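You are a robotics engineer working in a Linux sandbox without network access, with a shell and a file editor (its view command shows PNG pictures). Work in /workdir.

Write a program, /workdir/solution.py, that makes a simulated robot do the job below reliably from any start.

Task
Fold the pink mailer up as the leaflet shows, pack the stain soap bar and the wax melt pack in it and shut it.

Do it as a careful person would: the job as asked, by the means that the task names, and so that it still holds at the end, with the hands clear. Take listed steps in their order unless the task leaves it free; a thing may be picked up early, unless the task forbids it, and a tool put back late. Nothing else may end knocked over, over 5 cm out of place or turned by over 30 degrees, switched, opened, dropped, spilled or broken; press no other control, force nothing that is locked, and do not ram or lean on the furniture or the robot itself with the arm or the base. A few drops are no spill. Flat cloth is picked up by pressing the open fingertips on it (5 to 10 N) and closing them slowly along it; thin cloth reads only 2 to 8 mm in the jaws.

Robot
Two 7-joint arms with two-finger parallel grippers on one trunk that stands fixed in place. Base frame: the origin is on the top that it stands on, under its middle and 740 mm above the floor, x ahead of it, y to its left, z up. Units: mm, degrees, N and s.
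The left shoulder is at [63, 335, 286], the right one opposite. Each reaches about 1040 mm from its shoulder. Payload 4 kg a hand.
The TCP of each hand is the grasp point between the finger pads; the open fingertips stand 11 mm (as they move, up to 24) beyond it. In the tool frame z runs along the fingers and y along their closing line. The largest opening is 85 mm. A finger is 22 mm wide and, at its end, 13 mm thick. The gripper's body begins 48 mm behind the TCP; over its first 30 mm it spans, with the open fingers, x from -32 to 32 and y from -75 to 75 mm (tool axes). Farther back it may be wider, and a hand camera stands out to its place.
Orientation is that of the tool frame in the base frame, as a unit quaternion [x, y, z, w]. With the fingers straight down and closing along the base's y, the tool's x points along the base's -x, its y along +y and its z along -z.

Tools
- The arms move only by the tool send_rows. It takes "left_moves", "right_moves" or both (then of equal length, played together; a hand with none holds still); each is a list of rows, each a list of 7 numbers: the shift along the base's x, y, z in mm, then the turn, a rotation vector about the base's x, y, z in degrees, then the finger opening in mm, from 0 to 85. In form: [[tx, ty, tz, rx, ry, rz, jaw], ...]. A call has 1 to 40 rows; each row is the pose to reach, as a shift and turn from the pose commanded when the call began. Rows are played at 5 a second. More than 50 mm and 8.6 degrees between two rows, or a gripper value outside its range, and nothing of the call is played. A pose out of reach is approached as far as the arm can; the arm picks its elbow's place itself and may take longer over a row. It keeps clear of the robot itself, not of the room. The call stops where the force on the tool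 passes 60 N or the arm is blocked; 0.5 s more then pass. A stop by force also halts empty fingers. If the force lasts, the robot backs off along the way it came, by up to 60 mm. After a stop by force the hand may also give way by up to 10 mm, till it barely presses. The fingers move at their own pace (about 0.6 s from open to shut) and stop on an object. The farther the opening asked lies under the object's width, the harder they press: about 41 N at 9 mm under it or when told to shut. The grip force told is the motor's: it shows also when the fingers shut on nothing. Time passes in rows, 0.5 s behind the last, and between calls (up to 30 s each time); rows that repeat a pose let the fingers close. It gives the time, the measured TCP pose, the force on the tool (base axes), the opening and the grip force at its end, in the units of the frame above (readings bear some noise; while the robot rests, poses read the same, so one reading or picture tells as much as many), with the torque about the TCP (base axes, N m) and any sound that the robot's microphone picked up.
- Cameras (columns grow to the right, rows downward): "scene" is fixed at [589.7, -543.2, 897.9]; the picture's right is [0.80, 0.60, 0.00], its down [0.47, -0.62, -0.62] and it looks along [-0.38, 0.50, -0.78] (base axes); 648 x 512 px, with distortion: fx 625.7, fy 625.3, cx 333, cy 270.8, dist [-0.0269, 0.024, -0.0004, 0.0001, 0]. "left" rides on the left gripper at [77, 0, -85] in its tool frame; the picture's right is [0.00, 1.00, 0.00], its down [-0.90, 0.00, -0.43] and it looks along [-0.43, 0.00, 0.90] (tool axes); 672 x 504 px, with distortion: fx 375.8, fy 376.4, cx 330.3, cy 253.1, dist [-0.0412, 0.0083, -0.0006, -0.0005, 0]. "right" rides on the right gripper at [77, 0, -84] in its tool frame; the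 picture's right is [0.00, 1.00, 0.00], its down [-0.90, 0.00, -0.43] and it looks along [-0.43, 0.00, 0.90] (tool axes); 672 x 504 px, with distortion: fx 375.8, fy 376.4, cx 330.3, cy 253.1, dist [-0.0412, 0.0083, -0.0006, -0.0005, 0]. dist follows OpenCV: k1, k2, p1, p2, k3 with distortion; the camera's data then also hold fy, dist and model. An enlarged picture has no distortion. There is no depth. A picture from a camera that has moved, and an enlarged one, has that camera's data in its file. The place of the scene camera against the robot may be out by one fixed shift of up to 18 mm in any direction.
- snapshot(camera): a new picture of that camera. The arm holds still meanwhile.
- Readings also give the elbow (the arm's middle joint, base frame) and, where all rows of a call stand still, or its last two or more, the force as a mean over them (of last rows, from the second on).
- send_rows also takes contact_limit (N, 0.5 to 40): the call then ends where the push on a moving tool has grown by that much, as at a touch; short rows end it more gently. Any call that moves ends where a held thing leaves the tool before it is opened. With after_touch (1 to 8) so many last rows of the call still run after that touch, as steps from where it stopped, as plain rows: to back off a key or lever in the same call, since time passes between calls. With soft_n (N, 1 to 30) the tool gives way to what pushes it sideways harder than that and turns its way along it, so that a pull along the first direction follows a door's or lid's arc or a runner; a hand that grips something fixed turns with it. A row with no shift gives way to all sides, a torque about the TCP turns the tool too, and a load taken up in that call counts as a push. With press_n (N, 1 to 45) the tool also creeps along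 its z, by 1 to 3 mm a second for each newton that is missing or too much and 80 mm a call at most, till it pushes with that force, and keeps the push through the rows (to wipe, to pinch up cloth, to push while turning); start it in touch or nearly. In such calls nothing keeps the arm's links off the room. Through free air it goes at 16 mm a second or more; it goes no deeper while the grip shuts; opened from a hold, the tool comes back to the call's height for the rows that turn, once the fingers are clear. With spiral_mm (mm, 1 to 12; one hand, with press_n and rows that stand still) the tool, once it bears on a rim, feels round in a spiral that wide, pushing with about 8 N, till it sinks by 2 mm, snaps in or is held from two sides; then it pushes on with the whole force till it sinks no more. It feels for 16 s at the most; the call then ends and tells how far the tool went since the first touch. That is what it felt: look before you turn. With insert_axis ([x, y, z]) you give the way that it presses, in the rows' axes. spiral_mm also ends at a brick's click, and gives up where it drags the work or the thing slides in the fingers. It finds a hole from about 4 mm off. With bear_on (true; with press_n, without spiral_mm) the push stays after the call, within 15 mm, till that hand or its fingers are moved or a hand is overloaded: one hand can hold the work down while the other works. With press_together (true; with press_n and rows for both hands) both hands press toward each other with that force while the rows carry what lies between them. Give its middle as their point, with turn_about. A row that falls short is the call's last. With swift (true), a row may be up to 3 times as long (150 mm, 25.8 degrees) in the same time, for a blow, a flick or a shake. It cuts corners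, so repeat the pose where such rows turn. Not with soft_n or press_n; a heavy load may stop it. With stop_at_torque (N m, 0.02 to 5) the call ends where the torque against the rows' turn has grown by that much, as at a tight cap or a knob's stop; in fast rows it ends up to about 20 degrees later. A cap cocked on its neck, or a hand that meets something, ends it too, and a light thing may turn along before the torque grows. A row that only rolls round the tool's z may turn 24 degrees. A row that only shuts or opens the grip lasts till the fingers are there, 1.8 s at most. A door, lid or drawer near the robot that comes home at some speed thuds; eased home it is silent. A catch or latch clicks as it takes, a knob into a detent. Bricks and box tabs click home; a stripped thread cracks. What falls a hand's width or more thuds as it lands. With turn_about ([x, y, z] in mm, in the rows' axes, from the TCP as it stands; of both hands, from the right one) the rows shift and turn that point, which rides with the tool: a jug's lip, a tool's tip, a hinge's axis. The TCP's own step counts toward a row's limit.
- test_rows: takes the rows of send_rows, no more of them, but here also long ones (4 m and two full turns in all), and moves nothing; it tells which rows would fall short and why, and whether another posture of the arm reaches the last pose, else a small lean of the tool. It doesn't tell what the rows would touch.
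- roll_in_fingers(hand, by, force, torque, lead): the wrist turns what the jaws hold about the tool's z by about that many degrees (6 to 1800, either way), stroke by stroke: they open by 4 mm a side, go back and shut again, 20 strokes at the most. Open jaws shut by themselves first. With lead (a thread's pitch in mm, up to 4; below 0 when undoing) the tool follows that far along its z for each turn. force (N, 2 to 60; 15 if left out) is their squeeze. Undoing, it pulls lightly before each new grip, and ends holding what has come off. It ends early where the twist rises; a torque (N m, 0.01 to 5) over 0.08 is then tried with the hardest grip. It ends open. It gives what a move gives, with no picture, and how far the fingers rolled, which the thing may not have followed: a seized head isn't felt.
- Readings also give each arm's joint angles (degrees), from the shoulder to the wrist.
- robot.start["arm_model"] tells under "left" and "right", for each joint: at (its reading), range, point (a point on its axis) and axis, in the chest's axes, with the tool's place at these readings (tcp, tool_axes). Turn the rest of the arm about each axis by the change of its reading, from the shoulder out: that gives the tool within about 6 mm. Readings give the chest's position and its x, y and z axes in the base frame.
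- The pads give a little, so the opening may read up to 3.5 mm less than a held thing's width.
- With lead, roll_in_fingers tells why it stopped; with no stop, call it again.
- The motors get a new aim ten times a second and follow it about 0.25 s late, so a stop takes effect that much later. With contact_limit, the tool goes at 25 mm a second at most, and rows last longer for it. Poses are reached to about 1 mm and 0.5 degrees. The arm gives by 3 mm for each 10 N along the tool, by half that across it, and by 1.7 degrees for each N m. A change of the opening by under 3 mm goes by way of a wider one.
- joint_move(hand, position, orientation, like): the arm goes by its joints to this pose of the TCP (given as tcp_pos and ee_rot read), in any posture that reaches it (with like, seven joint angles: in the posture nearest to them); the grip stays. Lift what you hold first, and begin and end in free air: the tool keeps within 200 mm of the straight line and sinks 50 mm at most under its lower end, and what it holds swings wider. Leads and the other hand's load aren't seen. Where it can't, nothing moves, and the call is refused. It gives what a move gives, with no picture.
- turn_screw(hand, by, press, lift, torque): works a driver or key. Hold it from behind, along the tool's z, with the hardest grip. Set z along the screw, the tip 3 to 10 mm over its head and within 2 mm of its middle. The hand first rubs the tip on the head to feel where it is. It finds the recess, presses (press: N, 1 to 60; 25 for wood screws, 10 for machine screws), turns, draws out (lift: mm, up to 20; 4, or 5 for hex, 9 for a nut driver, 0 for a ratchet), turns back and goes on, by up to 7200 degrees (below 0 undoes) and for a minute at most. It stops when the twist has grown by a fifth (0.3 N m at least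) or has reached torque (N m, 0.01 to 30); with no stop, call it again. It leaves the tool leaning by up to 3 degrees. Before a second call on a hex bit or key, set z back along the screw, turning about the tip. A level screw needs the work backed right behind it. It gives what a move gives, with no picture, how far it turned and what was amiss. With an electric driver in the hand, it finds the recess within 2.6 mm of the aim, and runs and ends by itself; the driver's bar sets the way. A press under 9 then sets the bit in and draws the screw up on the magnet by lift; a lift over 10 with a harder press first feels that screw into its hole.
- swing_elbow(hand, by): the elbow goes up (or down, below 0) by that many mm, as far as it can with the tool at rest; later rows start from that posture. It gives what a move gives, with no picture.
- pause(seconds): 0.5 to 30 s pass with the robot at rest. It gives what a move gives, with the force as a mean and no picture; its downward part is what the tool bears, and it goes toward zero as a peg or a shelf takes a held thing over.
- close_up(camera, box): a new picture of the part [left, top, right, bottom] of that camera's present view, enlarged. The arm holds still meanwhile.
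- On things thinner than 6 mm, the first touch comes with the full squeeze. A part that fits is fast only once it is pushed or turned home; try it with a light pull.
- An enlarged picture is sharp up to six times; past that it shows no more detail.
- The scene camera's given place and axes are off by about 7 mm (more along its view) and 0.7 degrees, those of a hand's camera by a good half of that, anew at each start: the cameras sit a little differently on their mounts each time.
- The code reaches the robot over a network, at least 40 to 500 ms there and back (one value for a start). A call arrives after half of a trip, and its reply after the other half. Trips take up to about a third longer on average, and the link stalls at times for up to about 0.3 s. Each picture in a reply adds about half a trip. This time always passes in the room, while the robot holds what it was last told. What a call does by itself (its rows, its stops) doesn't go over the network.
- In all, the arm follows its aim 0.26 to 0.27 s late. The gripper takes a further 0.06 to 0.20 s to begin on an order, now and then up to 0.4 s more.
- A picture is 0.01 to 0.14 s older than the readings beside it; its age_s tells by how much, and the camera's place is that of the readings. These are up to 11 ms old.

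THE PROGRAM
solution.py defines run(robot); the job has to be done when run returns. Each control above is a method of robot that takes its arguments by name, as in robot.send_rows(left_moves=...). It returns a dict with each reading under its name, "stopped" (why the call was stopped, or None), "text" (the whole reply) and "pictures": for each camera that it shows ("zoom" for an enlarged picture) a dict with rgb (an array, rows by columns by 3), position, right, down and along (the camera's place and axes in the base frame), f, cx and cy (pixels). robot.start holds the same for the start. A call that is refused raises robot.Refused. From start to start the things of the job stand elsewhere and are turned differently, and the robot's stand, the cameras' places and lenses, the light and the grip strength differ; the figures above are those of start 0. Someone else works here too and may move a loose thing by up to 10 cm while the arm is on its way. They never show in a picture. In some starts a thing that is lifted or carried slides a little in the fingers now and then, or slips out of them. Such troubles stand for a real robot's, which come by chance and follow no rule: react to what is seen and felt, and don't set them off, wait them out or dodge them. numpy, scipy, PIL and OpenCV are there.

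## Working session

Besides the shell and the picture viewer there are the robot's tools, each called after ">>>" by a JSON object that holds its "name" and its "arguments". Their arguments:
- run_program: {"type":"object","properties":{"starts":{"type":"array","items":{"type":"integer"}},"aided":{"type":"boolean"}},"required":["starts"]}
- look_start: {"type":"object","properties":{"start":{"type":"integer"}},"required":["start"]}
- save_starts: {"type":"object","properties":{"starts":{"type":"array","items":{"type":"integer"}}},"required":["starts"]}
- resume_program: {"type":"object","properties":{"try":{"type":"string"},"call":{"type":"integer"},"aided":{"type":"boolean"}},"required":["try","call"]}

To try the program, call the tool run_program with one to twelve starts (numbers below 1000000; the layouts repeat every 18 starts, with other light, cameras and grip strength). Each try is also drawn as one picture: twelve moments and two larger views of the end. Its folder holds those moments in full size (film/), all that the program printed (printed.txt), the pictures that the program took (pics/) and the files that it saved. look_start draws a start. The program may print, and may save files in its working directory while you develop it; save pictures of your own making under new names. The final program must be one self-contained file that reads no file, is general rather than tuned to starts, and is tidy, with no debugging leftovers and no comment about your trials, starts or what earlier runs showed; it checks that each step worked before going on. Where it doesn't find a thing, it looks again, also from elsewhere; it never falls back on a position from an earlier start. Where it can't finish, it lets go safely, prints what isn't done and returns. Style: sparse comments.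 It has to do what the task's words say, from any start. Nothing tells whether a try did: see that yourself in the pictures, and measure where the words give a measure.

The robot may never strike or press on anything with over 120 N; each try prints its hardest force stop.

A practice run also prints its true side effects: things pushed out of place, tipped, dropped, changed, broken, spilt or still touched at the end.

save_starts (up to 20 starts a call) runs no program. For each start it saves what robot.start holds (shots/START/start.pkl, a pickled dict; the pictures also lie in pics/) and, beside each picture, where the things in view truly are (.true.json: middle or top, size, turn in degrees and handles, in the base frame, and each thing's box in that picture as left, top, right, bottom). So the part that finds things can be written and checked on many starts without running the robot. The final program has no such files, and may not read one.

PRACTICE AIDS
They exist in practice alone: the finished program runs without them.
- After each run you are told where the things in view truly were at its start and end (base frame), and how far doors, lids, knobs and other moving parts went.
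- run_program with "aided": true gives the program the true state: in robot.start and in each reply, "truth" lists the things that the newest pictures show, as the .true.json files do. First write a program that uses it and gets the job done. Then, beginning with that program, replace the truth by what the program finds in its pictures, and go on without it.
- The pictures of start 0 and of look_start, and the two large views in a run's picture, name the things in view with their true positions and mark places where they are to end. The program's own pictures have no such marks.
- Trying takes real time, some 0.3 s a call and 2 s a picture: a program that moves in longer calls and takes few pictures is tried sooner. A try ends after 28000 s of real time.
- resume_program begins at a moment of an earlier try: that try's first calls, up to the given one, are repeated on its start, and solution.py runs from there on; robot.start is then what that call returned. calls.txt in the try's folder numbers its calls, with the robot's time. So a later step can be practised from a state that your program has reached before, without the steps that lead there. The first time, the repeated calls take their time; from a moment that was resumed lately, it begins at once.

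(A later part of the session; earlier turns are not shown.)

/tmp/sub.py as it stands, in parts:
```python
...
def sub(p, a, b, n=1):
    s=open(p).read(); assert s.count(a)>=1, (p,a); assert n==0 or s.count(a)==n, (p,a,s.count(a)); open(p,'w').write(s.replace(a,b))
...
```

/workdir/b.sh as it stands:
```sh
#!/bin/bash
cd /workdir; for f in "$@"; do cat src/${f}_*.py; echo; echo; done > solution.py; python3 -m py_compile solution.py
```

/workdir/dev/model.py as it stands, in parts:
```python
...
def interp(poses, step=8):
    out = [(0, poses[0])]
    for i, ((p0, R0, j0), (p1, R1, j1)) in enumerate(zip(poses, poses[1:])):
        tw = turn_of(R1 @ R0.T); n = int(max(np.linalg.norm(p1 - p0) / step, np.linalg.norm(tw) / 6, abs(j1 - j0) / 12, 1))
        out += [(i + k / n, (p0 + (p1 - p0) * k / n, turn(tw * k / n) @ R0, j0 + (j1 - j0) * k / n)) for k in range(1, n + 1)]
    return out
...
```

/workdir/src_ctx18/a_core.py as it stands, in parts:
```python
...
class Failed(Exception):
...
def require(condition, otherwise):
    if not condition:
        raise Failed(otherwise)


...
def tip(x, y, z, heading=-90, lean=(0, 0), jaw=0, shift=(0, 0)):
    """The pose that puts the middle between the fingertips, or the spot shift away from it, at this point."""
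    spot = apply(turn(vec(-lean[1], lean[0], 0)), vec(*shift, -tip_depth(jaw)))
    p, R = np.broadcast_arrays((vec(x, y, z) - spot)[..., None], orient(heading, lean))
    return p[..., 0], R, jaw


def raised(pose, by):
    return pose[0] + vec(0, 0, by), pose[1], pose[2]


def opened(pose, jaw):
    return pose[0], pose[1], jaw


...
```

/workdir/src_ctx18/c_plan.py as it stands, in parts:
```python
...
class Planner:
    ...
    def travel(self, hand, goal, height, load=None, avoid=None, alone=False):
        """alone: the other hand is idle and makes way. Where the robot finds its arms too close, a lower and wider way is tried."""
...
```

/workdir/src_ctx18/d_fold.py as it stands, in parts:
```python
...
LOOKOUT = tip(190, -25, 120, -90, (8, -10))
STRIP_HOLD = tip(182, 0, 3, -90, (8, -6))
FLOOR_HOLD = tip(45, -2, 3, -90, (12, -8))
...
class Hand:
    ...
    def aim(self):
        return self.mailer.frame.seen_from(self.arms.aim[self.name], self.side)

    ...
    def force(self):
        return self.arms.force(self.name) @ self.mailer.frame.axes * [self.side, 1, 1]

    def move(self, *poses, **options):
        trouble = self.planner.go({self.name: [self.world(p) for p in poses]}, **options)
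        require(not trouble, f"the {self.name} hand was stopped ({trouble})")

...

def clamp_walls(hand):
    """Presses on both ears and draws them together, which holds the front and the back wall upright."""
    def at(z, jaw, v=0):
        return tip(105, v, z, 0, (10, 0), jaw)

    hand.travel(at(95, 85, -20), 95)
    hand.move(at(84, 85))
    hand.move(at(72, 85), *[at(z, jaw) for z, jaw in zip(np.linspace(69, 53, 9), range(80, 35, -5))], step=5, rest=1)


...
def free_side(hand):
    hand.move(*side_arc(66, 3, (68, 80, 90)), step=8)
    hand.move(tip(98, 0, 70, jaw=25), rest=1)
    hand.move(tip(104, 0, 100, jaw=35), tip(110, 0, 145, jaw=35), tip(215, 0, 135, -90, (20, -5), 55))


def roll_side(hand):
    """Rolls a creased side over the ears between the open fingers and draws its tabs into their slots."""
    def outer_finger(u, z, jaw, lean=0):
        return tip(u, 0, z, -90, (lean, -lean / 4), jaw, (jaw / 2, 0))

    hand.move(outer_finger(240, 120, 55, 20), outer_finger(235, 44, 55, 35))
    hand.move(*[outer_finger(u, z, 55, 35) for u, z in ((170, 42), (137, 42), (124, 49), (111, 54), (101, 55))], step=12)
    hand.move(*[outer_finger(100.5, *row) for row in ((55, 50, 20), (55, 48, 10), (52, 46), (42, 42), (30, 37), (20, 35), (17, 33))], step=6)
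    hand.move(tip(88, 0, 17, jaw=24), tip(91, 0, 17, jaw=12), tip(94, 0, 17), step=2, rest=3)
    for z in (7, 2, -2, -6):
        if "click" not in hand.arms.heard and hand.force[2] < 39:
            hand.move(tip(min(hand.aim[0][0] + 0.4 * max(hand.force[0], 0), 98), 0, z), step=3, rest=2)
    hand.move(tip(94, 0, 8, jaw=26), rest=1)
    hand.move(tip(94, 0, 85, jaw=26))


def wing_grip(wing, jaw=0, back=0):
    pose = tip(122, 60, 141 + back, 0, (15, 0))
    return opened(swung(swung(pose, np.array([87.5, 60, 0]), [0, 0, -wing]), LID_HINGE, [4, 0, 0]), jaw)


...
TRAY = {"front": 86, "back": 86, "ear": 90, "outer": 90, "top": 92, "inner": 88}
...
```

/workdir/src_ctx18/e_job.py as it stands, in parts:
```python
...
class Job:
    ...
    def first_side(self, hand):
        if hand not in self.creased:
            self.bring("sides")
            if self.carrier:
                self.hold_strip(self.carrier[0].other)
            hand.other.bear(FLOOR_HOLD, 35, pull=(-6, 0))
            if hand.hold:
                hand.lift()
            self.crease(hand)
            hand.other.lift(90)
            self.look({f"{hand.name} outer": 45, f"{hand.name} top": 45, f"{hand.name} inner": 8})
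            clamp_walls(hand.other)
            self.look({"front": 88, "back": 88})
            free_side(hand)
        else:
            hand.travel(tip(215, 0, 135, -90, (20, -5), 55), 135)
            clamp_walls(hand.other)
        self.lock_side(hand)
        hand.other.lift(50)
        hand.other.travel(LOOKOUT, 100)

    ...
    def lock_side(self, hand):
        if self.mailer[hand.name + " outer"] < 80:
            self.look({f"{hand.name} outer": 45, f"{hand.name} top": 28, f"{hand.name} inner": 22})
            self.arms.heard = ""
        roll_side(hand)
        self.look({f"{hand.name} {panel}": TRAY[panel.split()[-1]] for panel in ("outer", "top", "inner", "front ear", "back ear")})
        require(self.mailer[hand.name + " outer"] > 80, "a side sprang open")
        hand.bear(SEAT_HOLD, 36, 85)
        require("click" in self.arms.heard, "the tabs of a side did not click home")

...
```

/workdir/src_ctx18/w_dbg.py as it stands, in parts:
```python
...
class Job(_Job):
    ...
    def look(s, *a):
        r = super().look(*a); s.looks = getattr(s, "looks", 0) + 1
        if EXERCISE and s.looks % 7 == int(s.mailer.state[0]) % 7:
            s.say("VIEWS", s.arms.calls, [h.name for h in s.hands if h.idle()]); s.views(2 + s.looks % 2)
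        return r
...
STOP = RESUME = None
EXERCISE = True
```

```bash
cd /workdir; cat src/a_core.py
```

```text
"""Folds the pink mailer, packs the soap bar and the wax melts in it and shuts it."""
import re
from contextlib import suppress
from functools import cache
from itertools import product

import cv2
import numpy as np
from scipy import ndimage
from scipy.spatial import cKDTree
from scipy.spatial.transform import Rotation

HANDS = ("left", "right")
SIGN, OTHER = {"left": 1, "right": -1}, {"left": "right", "right": "left"}
SHOULDER = {h: np.array([62.0, 332.0 * SIGN[h], 286.0]) for h in HANDS}
UPPER_ARM, FOREARM, HAND = 420.8, 314.4, 309.5
NEAREST, FARTHEST = 245, 710
UP = np.array([0.0, 0.0, 1.0])


class Failed(Exception):
    pass


def require(condition, otherwise):
    if not condition:
        raise Failed(otherwise)


# ---------------------------------------------------------------- geometry
# A pose is (position, rotation, opening). Most functions also take arrays of them.

def wrap(a):
    return (a + 180.0) % 360.0 - 180.0


def cos(a):
    return np.cos(np.radians(a))


def sin(a):
    return np.sin(np.radians(a))


def acos(x):
    return np.degrees(np.arccos(np.clip(x, -1, 1)))


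def norm(v):
    return np.linalg.norm(v, axis=-1)


def vec(*parts):
    return np.stack(np.broadcast_arrays(*parts), -1).astype(float)


def bearing(v):
    v = np.asarray(v)
    return np.degrees(np.arctan2(v[..., 1], v[..., 0]))


def apply(R, v):
    return np.einsum("...ij,...j->...i", R, v)


def inverse(R):
    return np.swapaxes(R, -1, -2)


def turn(vector):
    v = np.radians(vector)
    K, half_turns = np.cross(np.eye(3), v[..., None, :]), norm(v)[..., None, None] / np.pi
    return np.eye(3) + np.sinc(half_turns) * K + np.sinc(half_turns / 2) ** 2 / 2 * K @ K


def turn_of(matrix):
    return Rotation.from_matrix(matrix).as_rotvec(degrees=True)


def rotz(a):
    return turn(vec(0, 0, a))


def tip_depth(jaw):
    """How far the fingertips stand beyond the TCP at this opening."""
    return 11 + 0.942 * (np.sqrt(57.15 ** 2 - (jaw / 2 - 5) ** 2) - 43.13)


def orient(heading, lean=(0, 0)):
    """A hand pointing down, its camera toward heading, its wrist leaning by lean (degrees along x and y)."""
    return turn(vec(-lean[1], lean[0], 0)) @ rotz(heading) @ np.diag([1.0, -1.0, -1.0])


def heading_and_lean(R):
    up = -R[:, 2]
    lean = up[:2] * acos(up[2]) / max(norm(up[:2]), 1e-9)
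    return -bearing(orient(0, lean).T @ R[:, 0]), lean


def tip(x, y, z, heading=-90, lean=(0, 0), jaw=0, shift=(0, 0)):
    """The pose that puts the middle between the fingertips, or the spot shift away from it, at this point."""
    spot = apply(turn(vec(-lean[1], lean[0], 0)), vec(*shift, -tip_depth(jaw)))
    p, R = np.broadcast_arrays((vec(x, y, z) - spot)[..., None], orient(heading, lean))
    return p[..., 0], R, jaw


def raised(pose, by):
    return pose[0] + vec(0, 0, by), pose[1], pose[2]


def opened(pose, jaw):
    return pose[0], pose[1], jaw


def swung(pose, point, vector):
    R = turn(vector)
    return point + apply(R, pose[0] - point), R @ pose[1], pose[2]


def stacked(poses):
    return tuple(np.array(part, float) for part in zip(*poses))


def unstacked(poses):
    return list(zip(poses[0], poses[1], np.broadcast_to(poses[2], len(poses[0]))))


def columns(points):
    """The coordinates of many points one by one, each with a further axis to spread along."""
    return np.moveaxis(np.asarray(points, float), -1, 0)[..., None]


def grid(*ranges):
    return np.array(list(product(*ranges)), float)


def search(cost, starts, spread, rounds=12, count=60, tries=1):
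    """A point where cost, which takes many points at once, is low, and its cost. It sets out from the best of the starts."""
    def descend(best, least):
        for scale in np.geomspace(1, 0.08, rounds):
            steps = scale * np.asarray(spread) * chance.normal(size=(count, len(best))) * (chance.random((count, len(best))) < share)
            steps = np.cumsum(steps[np.argsort(cost(best + steps))[:4]], 0)
            costs = cost(best + steps)
            if costs.min() < least:
                best, least = best + steps[costs.argmin()], costs.min()
        return best, least

    chance, starts = np.random.default_rng(0), np.atleast_2d(starts).astype(float)
    share = max(0.3, 2 / max(np.count_nonzero(spread), 1))
    firsts = np.concatenate([cost(starts[k:k + 200]) for k in range(0, len(starts), 200)])
    return min((descend(starts[k], firsts[k]) for k in firsts.argsort()[:tries]), key=lambda found: found[1])


class Frame:
    """A place on the table. For the mailer u runs along its floor and v toward its lid."""

    def __init__(self, x, y, yaw):
        self.origin, self.yaw, self.axes = vec(x, y, 0), yaw, rotz(yaw)

    def world(self, points):
        return apply(self.axes, points) + self.origin

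    def local(self, points):
        return apply(inverse(self.axes), points - self.origin)

    def place(self, pose, side=1):
        """A pose given in this frame, in the base frame; side -1 mirrors it from +u to -u."""
        return self.world(pose[0] * [side, 1, 1]), self.axes * [side, 1, 1] @ pose[1] * [1, side, 1], pose[2]

    def seen_from(self, pose, side=1):
        return self.local(pose[0]) * [side, 1, 1], inverse(self.axes * [side, 1, 1]) @ pose[1] * [1, side, 1], pose[2]


# ---------------------------------------------------------------- the robot's body
# Bodies are covered with balls: (centres, radii).

def wrist(hand, pose):
    return pose[0] - HAND * pose[1][..., 2] - SHOULDER[hand]


def posture(hand, pose):
    """The joint angles of this pose with the elbow straight up."""
    def corner(a, b, c):
        return acos((a * a + b * b - c * c) / (2 * a * b))

    w, s = wrist(hand, pose), SIGN[hand]
    q2, q4 = acos(w[..., 2] / norm(w)) - corner(UPPER_ARM, norm(w), FOREARM), 180 - corner(UPPER_ARM, FOREARM, norm(w))
    M = inverse(rotz(bearing(w)) @ turn(vec(0, q2 + q4, 0))) @ pose[1]
    way = np.where(M[..., 0, 2] > -np.abs(M[..., 1, 2]), 1, -1)
    q5, q6 = bearing(way[..., None] * M[..., 2]), way * acos(M[..., 2, 2])
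    q7 = bearing(-apply(inverse(rotz(q5) @ turn(vec(0, q6, 0))), M[..., 0]))
    return vec(-s * bearing(w), q2, 0, q4, s * q5, q6, s * q7)


def pose_at(hand, q, jaw):
    p, R = SHOULDER[hand], np.eye(3)
    for length, roll, bend in ((UPPER_ARM, -q[..., 0], q[..., 1]), (FOREARM, q[..., 2], q[..., 3]), (HAND, q[..., 4], q[..., 5])):
        R = R @ rotz(SIGN[hand] * roll) @ turn(vec(0, bend, 0))
        p = p + length * R[..., 2]
    return p, R @ rotz(180 + SIGN[hand] * q[..., 6]), jaw


def drifted(hand, q, poses):
    """The joint angles along these poses. The robot turns its joints as little as it can, which lets the elbow drift aside."""
    joints = []
    for p, R, _ in poses:
        for _ in range(2):
            places, axes, _ = pose_at(hand, q + np.eye(8, 7, -1) / 10, 0)
            errors = np.c_[p - places, turn_of(R @ inverse(axes))]
            q = q + np.clip(np.linalg.lstsq(10 * (errors[0] - errors[1:]).T, errors[0], 1e-4)[0], -20, 20)
        joints.append(q)
    return np.array(joints)


def rod(a, b, radius, count):
    a, b = np.asarray(a, float)[..., None, :], np.asarray(b, float)[..., None, :]
    return a + (b - a) * np.linspace(0, 1, count)[:, None], np.full(count, float(radius))


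def joined(*bodies):
    return np.concatenate([body[0] for body in bodies], -2), np.concatenate([body[1] for body in bodies])


def hand_balls(pose):
    p, R, jaw = pose
    depth = tip_depth(jaw)
    balls = [(0, s * y, z, r) for s in (1, -1)
             for y, z, r in ((jaw / 2 + 6, depth - 10, 13), (jaw / 2 + 12, depth - 38, 20), (jaw / 6 + 42, -60, 26))]
    balls += [(0, 0, -85, 48), (-45, 0, -96, 28), (77, 0, -87, 28), (63, 25, -137, 28), (63, -25, -137, 28)]
    balls += [(0, 0, z, 48) for z in (-140, -195, -250, -310)]
    centres = np.stack(np.broadcast_arrays(*[vec(*ball[:3]) for ball in balls]), -2)
    return p[..., None, :] + centres @ inverse(R), np.array([ball[3] for ball in balls], float)


def elbow_at(hand, q):
    way, bend = -SIGN[hand] * q[..., 0], q[..., 1]
    return SHOULDER[hand] + UPPER_ARM * vec(sin(bend) * cos(way), sin(bend) * sin(way), cos(bend))


def arm_balls(hand, pose, elbow=None):
    """The hand and its arm, the shoulder last."""
    elbow = elbow_at(hand, posture(hand, pose)) if elbow is None else elbow
    return joined(hand_balls(pose), rod(SHOULDER[hand] + wrist(hand, pose), elbow, 48, 6), rod(elbow, SHOULDER[hand], 50, 8))


STAND = joined(rod((-8, -12, 70), (-180, 5, 800), 22, 26), rod((0, 0, 10), (0, 0, 40), 55, 2), rod((35, -15, 90), (-85, -15, 90), 32, 5),
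               *[rod(SHOULDER[h] * [1, 1, low], SHOULDER[h], radius, 8) for h in HANDS for low, radius in ((0, 50), (0.8, 62))])


def gap(a, b):
    """The least distance between each of the bodies a and the body b."""
    points, least = np.float32(a[0]).reshape(-1, 3), np.full(a[0].shape[:-1], 1e3)
    for radius in np.unique(b[1]):
        distance = cKDTree(b[0][b[1] == radius]).query(points, distance_upper_bound=radius + 120)[0]
        least = np.minimum(least, distance.reshape(least.shape) - radius)
    return (least - a[1]).min(-1)


def gap_above(shoulder, body):
    """The least distance from the space above a shoulder, which its upper arm cannot leave."""
    offsets = body[0] - shoulder
    return (norm(offsets - np.clip(offsets[..., 2:], 0, 220) * UP) - 55 - body[1]).min(-1)


def between(a, b):
    """The least distance between the bodies a and b, pair by pair."""
    return (norm(a[0][..., None, :] - b[0][..., None, :, :]) - a[1][:, None] - b[1]).min((-1, -2))


def thinned(body, spacing=18):
    """One body made of all the balls of many, without those that nearly coincide."""
    centres, radii = body[0].reshape(-1, 3), np.broadcast_to(body[1], body[0].shape[:-1]).ravel()
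    keep = np.unique(np.c_[centres / np.maximum(spacing, radii * 0.6)[:, None], radii].round(), axis=0, return_index=True)[1]
    return centres[keep], radii[keep]


def leaning(pose, way, distance):
    """The pose, leaning by up to five degrees about its fingertips so that the wrist goes this far this way."""
    along = pose[1][..., 2]
    axis = np.cross(way / norm(way)[..., None], along) + 1e-9
    angle = np.clip(np.degrees(distance / (HAND + 20) / norm(axis)), -5, 5)
    return swung(pose, pose[0] + along * tip_depth(np.asarray(pose[2]))[..., None], axis * (angle / norm(axis))[..., None])


def reachable(hand, pose):
    w = wrist(hand, pose)
    return leaning(pose, w, np.clip(norm(w), NEAREST, FARTHEST) - norm(w))


def leeway(hand, pose):
    """Roughly how many mm this pose lies within what the arm can reach."""
    d, q = norm(wrist(hand, pose)), np.abs(posture(hand, pose))
    d = np.minimum(d - NEAREST, FARTHEST - d)
    return np.minimum.reduce([13 + d / 2, 13 + 3 * d, 2 * (160 - q[..., 0]), 2 * (172 - q[..., 6]), 3 * (116 - q[..., 5])])


# ---------------------------------------------------------------- moving

class Arms:
    """Moves of the two hands through poses in the base frame."""

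    def __init__(self, robot):
        self.robot, self.state = robot, robot.start
        self.aim = {h: opened(self.pose(h), float(round(self.pose(h)[2]))) for h in HANDS}
        self.heard, self.barred = "", {}

    def call(self, name, **args):
        reply = getattr(self.robot, name)(**args)
        if "left_tcp_pos" in reply:
            self.state = reply
        self.heard += " ".join(re.findall(r"heard:.*", reply["text"]))
        return reply

    def pose(self, hand):
        R = Rotation.from_quat(self.state[hand + "_ee_rot"]).as_matrix()
        return np.array(self.state[hand + "_tcp_pos"], float), R, float(np.clip(self.state[hand + "_grip_width"], 0, 85))

    def force(self, hand):
        return np.array(self.state.get(hand + "_mean force", self.state[hand + "_wrist_force"]), float)

    def rows(self, paths, step, rest=0):
        rows = {}
        for hand, poses in paths.items():
            rows[hand], (p0, R0, _) = [], self.aim[hand]
            for p1, R1, jaw in poses:
                twist = turn_of(R1 @ R0.T)
                n = int(np.ceil(max(norm(p1 - p0) / step, norm(twist) / 8.4, 1) - 1e-6))
                rows[hand] += [(p0 + (p1 - p0) * k / n, turn(twist * k / n) @ R0, jaw) for k in range(1, n + 1)]
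                p0, R0 = p1, R1
        count = max(map(len, rows.values())) + rest
        return {h: r + r[-1:] * (count - len(r)) for h, r in rows.items()}

    def relative(self, hand, rows):
        p0, R0, _ = self.aim[hand]
        return [[*map(float, p - p0), *map(float, turn_of(R @ R0.T)), float(jaw)] for p, R, jaw in rows]

    def go(self, paths, step=25.0, rest=0, carrying=False, **options):
        """Plays the paths (hand: poses); gives why they were cut short, or None. Rows left where an arm met the robot are kept as barred."""
        rows, restarts, self.barred = self.rows(paths, step, rest), 0, {}
        while any(rows.values()):
            reply = self.call("send_rows", **{h + "_moves": self.relative(h, r[:40]) for h, r in rows.items()}, **options)
            short = [float(x) for pair in re.findall(r"short by ([\d.]+) mm and ([\d.]+) deg", reply["text"]) for x in pair]
            met = re.search(r"row (\d+): the arm would meet", reply["text"])
            trouble = reply["stopped"] or ("out of reach" if met or max(short, default=0) > 5 else None)
            for h, r in rows.items():
                astray = norm(self.force(h)) < 3 and norm(self.pose(h)[0] - r[:40][-1][0]) > 7
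                unsure = trouble or astray or "press_n" in options or h + " hand out of reach" in reply["text"]
                self.aim[h] = opened(self.pose(h), r[:40][-1][2]) if unsure else r[:40][-1]
            if reply["stopped"]:
                self.aim = {h: opened(self.pose(h), self.aim[h][2]) for h in HANDS}
            row = re.search(r"stopped in row (\d+)", reply["text"])
            if not trouble:
                rows = self.rows({h: r[40:] for h, r in rows.items()}, step + 1)
            elif row and "left the tool" in reply["text"] and not carrying and restarts < 6:
                # Card that springs away from a finger is reported as a lost hold.
                rows, restarts = self.rows({h: r[int(row[1]) - 1:] for h, r in rows.items()}, step + 1), restarts + 1
            else:
                if met and not reply["stopped"]:
                    self.barred = {h: r[int(met[1]) - 1:] for h, r in rows.items()}
                return trouble
        return None

    def body(self, hand):
        return arm_balls(hand, self.pose(hand), np.array(self.state[hand + "_elbow"], float))

    def joints(self, hand):
        return np.array(self.state[hand + "_joint angles"], float)

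    def take_posture(self, hand, joints):
        p, R, _ = self.aim[hand]
        with suppress(self.robot.Refused):
            reply = self.call("joint_move", hand=hand, position=p.tolist(), orientation=Rotation.from_matrix(R).as_quat().tolist(), like=joints.tolist())
            require(not reply["stopped"], f"the {hand} arm was stopped")
```

```bash
cd /workdir; cat > /tmp/e1.py <<'EOF'
exec(open('/workdir/dev/sub.py').read())
sub(D, '''    for z in (7, 2, -2, -6):
        if "click" not in hand.arms.heard and hand.force[2] < 39:
            hand.move(tip(min(hand.aim[0][0] + 0.4 * max(hand.force[0], 0), 98), 0, z), step=3, rest=2)
    hand.move(tip(94, 0, 8, jaw=26), rest=1)
    hand.move(tip(94, 0, 85, jaw=26))
''', '''    for z in (7, 2, -2, -6):
        if not clicked() and hand.force[2] < 35:
            hand.move(tip(min(hand.aim[0][0] + 0.4 * max(hand.force[0], 0), 98), 0, z), step=3, rest=2)
    # The inner wall sinks only as far as the other finger slips on the outer wall.
    for jaw in (3.2, 6.4):
        if not clicked():
            hand.move(opened(hand.aim, jaw), rest=3)
    jaw = 26 if clicked() else 60
    hand.move(tip(94, 0, 8, jaw=jaw), rest=1)
    hand.move(tip(94, 0, 85, jaw=jaw))
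''')
sub(D, '''        return tip(u, 0, z, -90, (lean, -lean / 4), jaw, (jaw / 2, 0))

''', '''        return tip(u, 0, z, -90, (lean, -lean / 4), jaw, (jaw / 2, 0))

    def clicked():
        return "click" in hand.arms.heard

''')
sub(D, '''tip(110, 0, 145, jaw=35), tip(215, 0, 135, -90, (20, -5), 55))''', '''tip(110, 0, 145, jaw=35), BESIDE)''')
sub(D, '''STRIP_HOLD = tip(182''', '''BESIDE = tip(215, 0, 135, -90, (20, -5), 55)
STRIP_HOLD = tip(182''')
sub(D, '''def clamp_walls(hand):
    """Presses on both ears and draws them together, which holds the front and the back wall upright."""
    def at(z, jaw, v=0):
        return tip(105, v, z, 0, (10, 0), jaw)
''', '''def clamp_walls(hand, u=105):
    """Presses on both ears and draws them together, which holds the front and the back wall upright."""
    def at(z, jaw, v=0):
        return tip(u, v, z, 0, (10, 0), jaw)
''')
sub(E, '''            hand.travel(tip(215, 0, 135, -90, (20, -5), 55), 135)
            clamp_walls(hand.other)
''', '''            hand.travel(BESIDE, 135)
            ears = np.mean([self.mailer[f"{hand.other.name} {wall} ear"] for wall in ("front", "back")])
            clamp_walls(hand.other, np.interp(ears, [48, 62], [115, 105]))
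''')
sub(E, '''            hand.travel(tip(215, 0, 135, -90, (20, -5), 55), 135)
''', '''            hand.travel(BESIDE, 135)
''')
sub(E, '''        if self.mailer[hand.name + " outer"] < 80:
            self.look({f"{hand.name} outer": 45, f"{hand.name} top": 28, f"{hand.name} inner": 22})
            self.arms.heard = ""
        roll_side(hand)
        self.look({f"{hand.name} {panel}": TRAY[panel.split()[-1]] for panel in ("outer", "top", "inner", "front ear", "back ear")})
        require(self.mailer[hand.name + " outer"] > 80, "a side sprang open")
        hand.bear''', '''        for _ in range(2):
            if self.mailer[hand.name + " outer"] < 80:
                self.look({f"{hand.name} outer": 45, f"{hand.name} top": 28, f"{hand.name} inner": 22})
                self.arms.heard = ""
            roll_side(hand)
            self.look({f"{hand.name} {panel}": TRAY[panel.split()[-1]] for panel in ("outer", "top", "inner", "front ear", "back ear")})
            if self.mailer[hand.name + " outer"] > 80:
                break
            hand.move(raised(hand.aim, 60), BESIDE)
        else:
            raise Failed("a side sprang open")
        hand.bear''')
EOF
python3 /tmp/e1.py; sed -i 's/^EXERCISE = True/EXERCISE = False/' src/w_dbg.py; grep -n EXERCISE src/w_dbg.py | head -3
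for s in 143 151; do echo == $s; grep -nE -B7 -A3 "passed its limit" runs/092_start$s/log.txt | cut -c1-210 | head -60; done
```

```text
118:        if EXERCISE and s.looks % 7 == int(s.mailer.state[0]) % 7:
150:EXERCISE = False
== 143
90-#103 t246 r tip[59,-1,14] e[0.2,-0.4,1.1] F[-0.6,-0.2,-1.0] w0.0 q[73,34,8,138,-18,31,-56] 
91-#104 t247 l tip[61,240,3] e[0.4,0.4,6.8] F[-5.5,0.5,18.6] w0.0 q[63,41,5,106,-2,36,-48] 
92-#104 t247 r tip[59,0,5] e[-0.1,0.0,8.7] F[-0.8,0.3,26.0] w0.0 q[72,36,7,139,-19,29,-56] 
93-#105 t254 l tip[-71,222,3] e[8.0,1.1,6.7] F[8.8,1.5,15.9] w0.0 q[70,32,9,137,-22,15,-73] 
94-#105 t254 r tip[60,19,5] e[2.8,-4.1,8.7] F[2.9,-8.4,28.3] w0.0 q[87,37,8,131,0,34,-48] 
95-#106 t255 l tip[-74,222,3] e[6.4,0.9,-97.7] F[0.6,-0.4,1.0] w0.0 q[70,32,9,137,-22,16,-73] 
96-#106 t255 r tip[58,22,6] e[1.3,-2.1,-94.8] F[-1.5,2.3,4.2] w0.0 q[87,37,8,131,0,34,-48] 
97:    ['stopped in row 2 (left hand): the force on the tool passed its limit at 60 N (the readings are from after the stop); the commanded pose is now the measured one']
98-LETGO 106 the hands could not be lifted ['raise_front', 'drag', 'require']
99-#107 t256 l tip[-74,222,3] e[0.0,0.0,0.0] F[0.4,-0.2,0.5] w0.0 q[70,32,9,137,-22,16,-73] 
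100-#108 t259 l tip[-72,221,96] e[-0.0,-1.0,-0.1] F[-0.1,0.2,0.5] w0.0 q[80,16,20,132,-11,37,-83] 
== 151
121-#128 t270 l tip[0,-61,11] e[0.4,-1.1,-1.6] F[0.3,-0.1,0.7] w0.0 q[89,35,-5,137,-10,29,92] 
122-   route r True spare 35 35 68 rows 21 top 174 cpu 0.3
123-#129 t276 r tip[-107,188,13] e[-0.7,-1.7,0.4] F[0.4,0.2,-1.2] w0.0 q[56,42,-11,103,12,37,64] 
124-#130 t277 l tip[1,-60,4] e[1.3,0.3,7.9] F[2.3,2.5,30.2] w0.0 q[89,36,-5,138,-9,27,92] 
125-#130 t277 r tip[-106,189,2] e[0.4,-0.2,6.4] F[3.0,1.1,15.6] w0.0 q[56,43,-10,103,12,35,64] 
126-#131 t279 l tip[-24,-47,5] e[8.7,-3.5,9.4] F[0.5,0.5,4.5] w0.0 q[103,35,0,141,11,25,105] 
127-#131 t279 r tip[-90,194,3] e[-131.3,-23.2,6.9] F[-0.8,-0.3,1.3] w0.0 q[57,40,-7,111,10,28,56] 
128:    ['stopped in row 9 (left hand): the force on the tool passed its limit at 60 N (the readings are from after the stop); the commanded pose is now the measured one']
129-#132 t281 l tip[-24,-46,109] e[-0.3,1.0,-0.9] F[0.1,-0.6,0.1] w0.0 q[98,15,-6,135,7,51,109] 
130-#132 t281 r tip[-90,195,107] e[0.8,0.9,-0.5] F[0.4,-0.3,-0.3] w0.0 q[54,28,-11,106,8,45,58] 
131-  == #135 pink [65,132,222] q0.99 s0.4 err[-0.9,-0.5] -0.0 tilt0 
--
142-#147 t305 l tip[0,24,4] e[-0.1,0.3,9.8] F[0.0,-3.0,28.0] w0.0 q[58,33,-9,142,-32,15,32] 
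143-#148 t306 l tip[0,24,4] e[-0.2,0.3,9.7] F[-1.0,-1.7,34.4] w0.0 q[58,33,-9,143,-32,14,32] 
144-#149 t308 l tip[0,24,4] e[0.7,6.8,-0.1] F[0.7,6.4,34.1] w0.0 q[57,33,-11,144,-32,12,32] 
145-  == #152 pink [63,132,222] q0.98 s0.5 err[0.1,-1.8] 0.0 tilt0 
146-#153 t310 r tip[39,-143,13] e[0.1,-0.1,-0.5] F[0.5,-0.2,-0.4] w0.0 q[99,50,-6,82,6,48,25] 
147-#154 t312 r tip[38,-133,0] e[-0.4,-5.0,2.9] F[-1.2,-4.9,3.0] w0.0 q[98,50,-6,85,6,44,26] 
148-#155 t314 r tip[37,-135,9] e[1.3,-16.4,-7.6] F[-0.3,-0.8,1.1] w0.0 q[97,49,-7,87,6,43,26] 
149:    ['stopped in row 7 (left hand): the force on the tool passed its limit at 60 N (the readings are from after the stop); the commanded pose is now the measured one']
150:LETGO 155 the right hand was stopped (stopped in row 7 (left hand): the force on the tool passed its limit at  ['raise_front', 'lift_edge', 'move', 'require']
151-#156 t314 l tip[0,21,5] e[0.0,0.0,-0.1] F[-0.6,0.7,4.0] w0.0 q[57,33,-11,144,-32,12,32] 
152-#157 t317 l tip[-6,28,95] e[1.0,-0.6,-2.0] F[0.4,-0.7,-0.3] w0.0 q[63,14,0,138,-20,38,20] 
153-#158 t318 r tip[39,-134,9] e[1.0,0.4,0.1] F[-0.7,1.0,0.5] w0.0 q[98,48,-7,88,6,43,26] 
```

```bash
cd /workdir; ./b.sh a b c d e w; timeout 500 python3 dev/fake.py 0 | tail -2
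```

```text
DONE 288 503 cpu 118
  joint moves 14 swings 6
```

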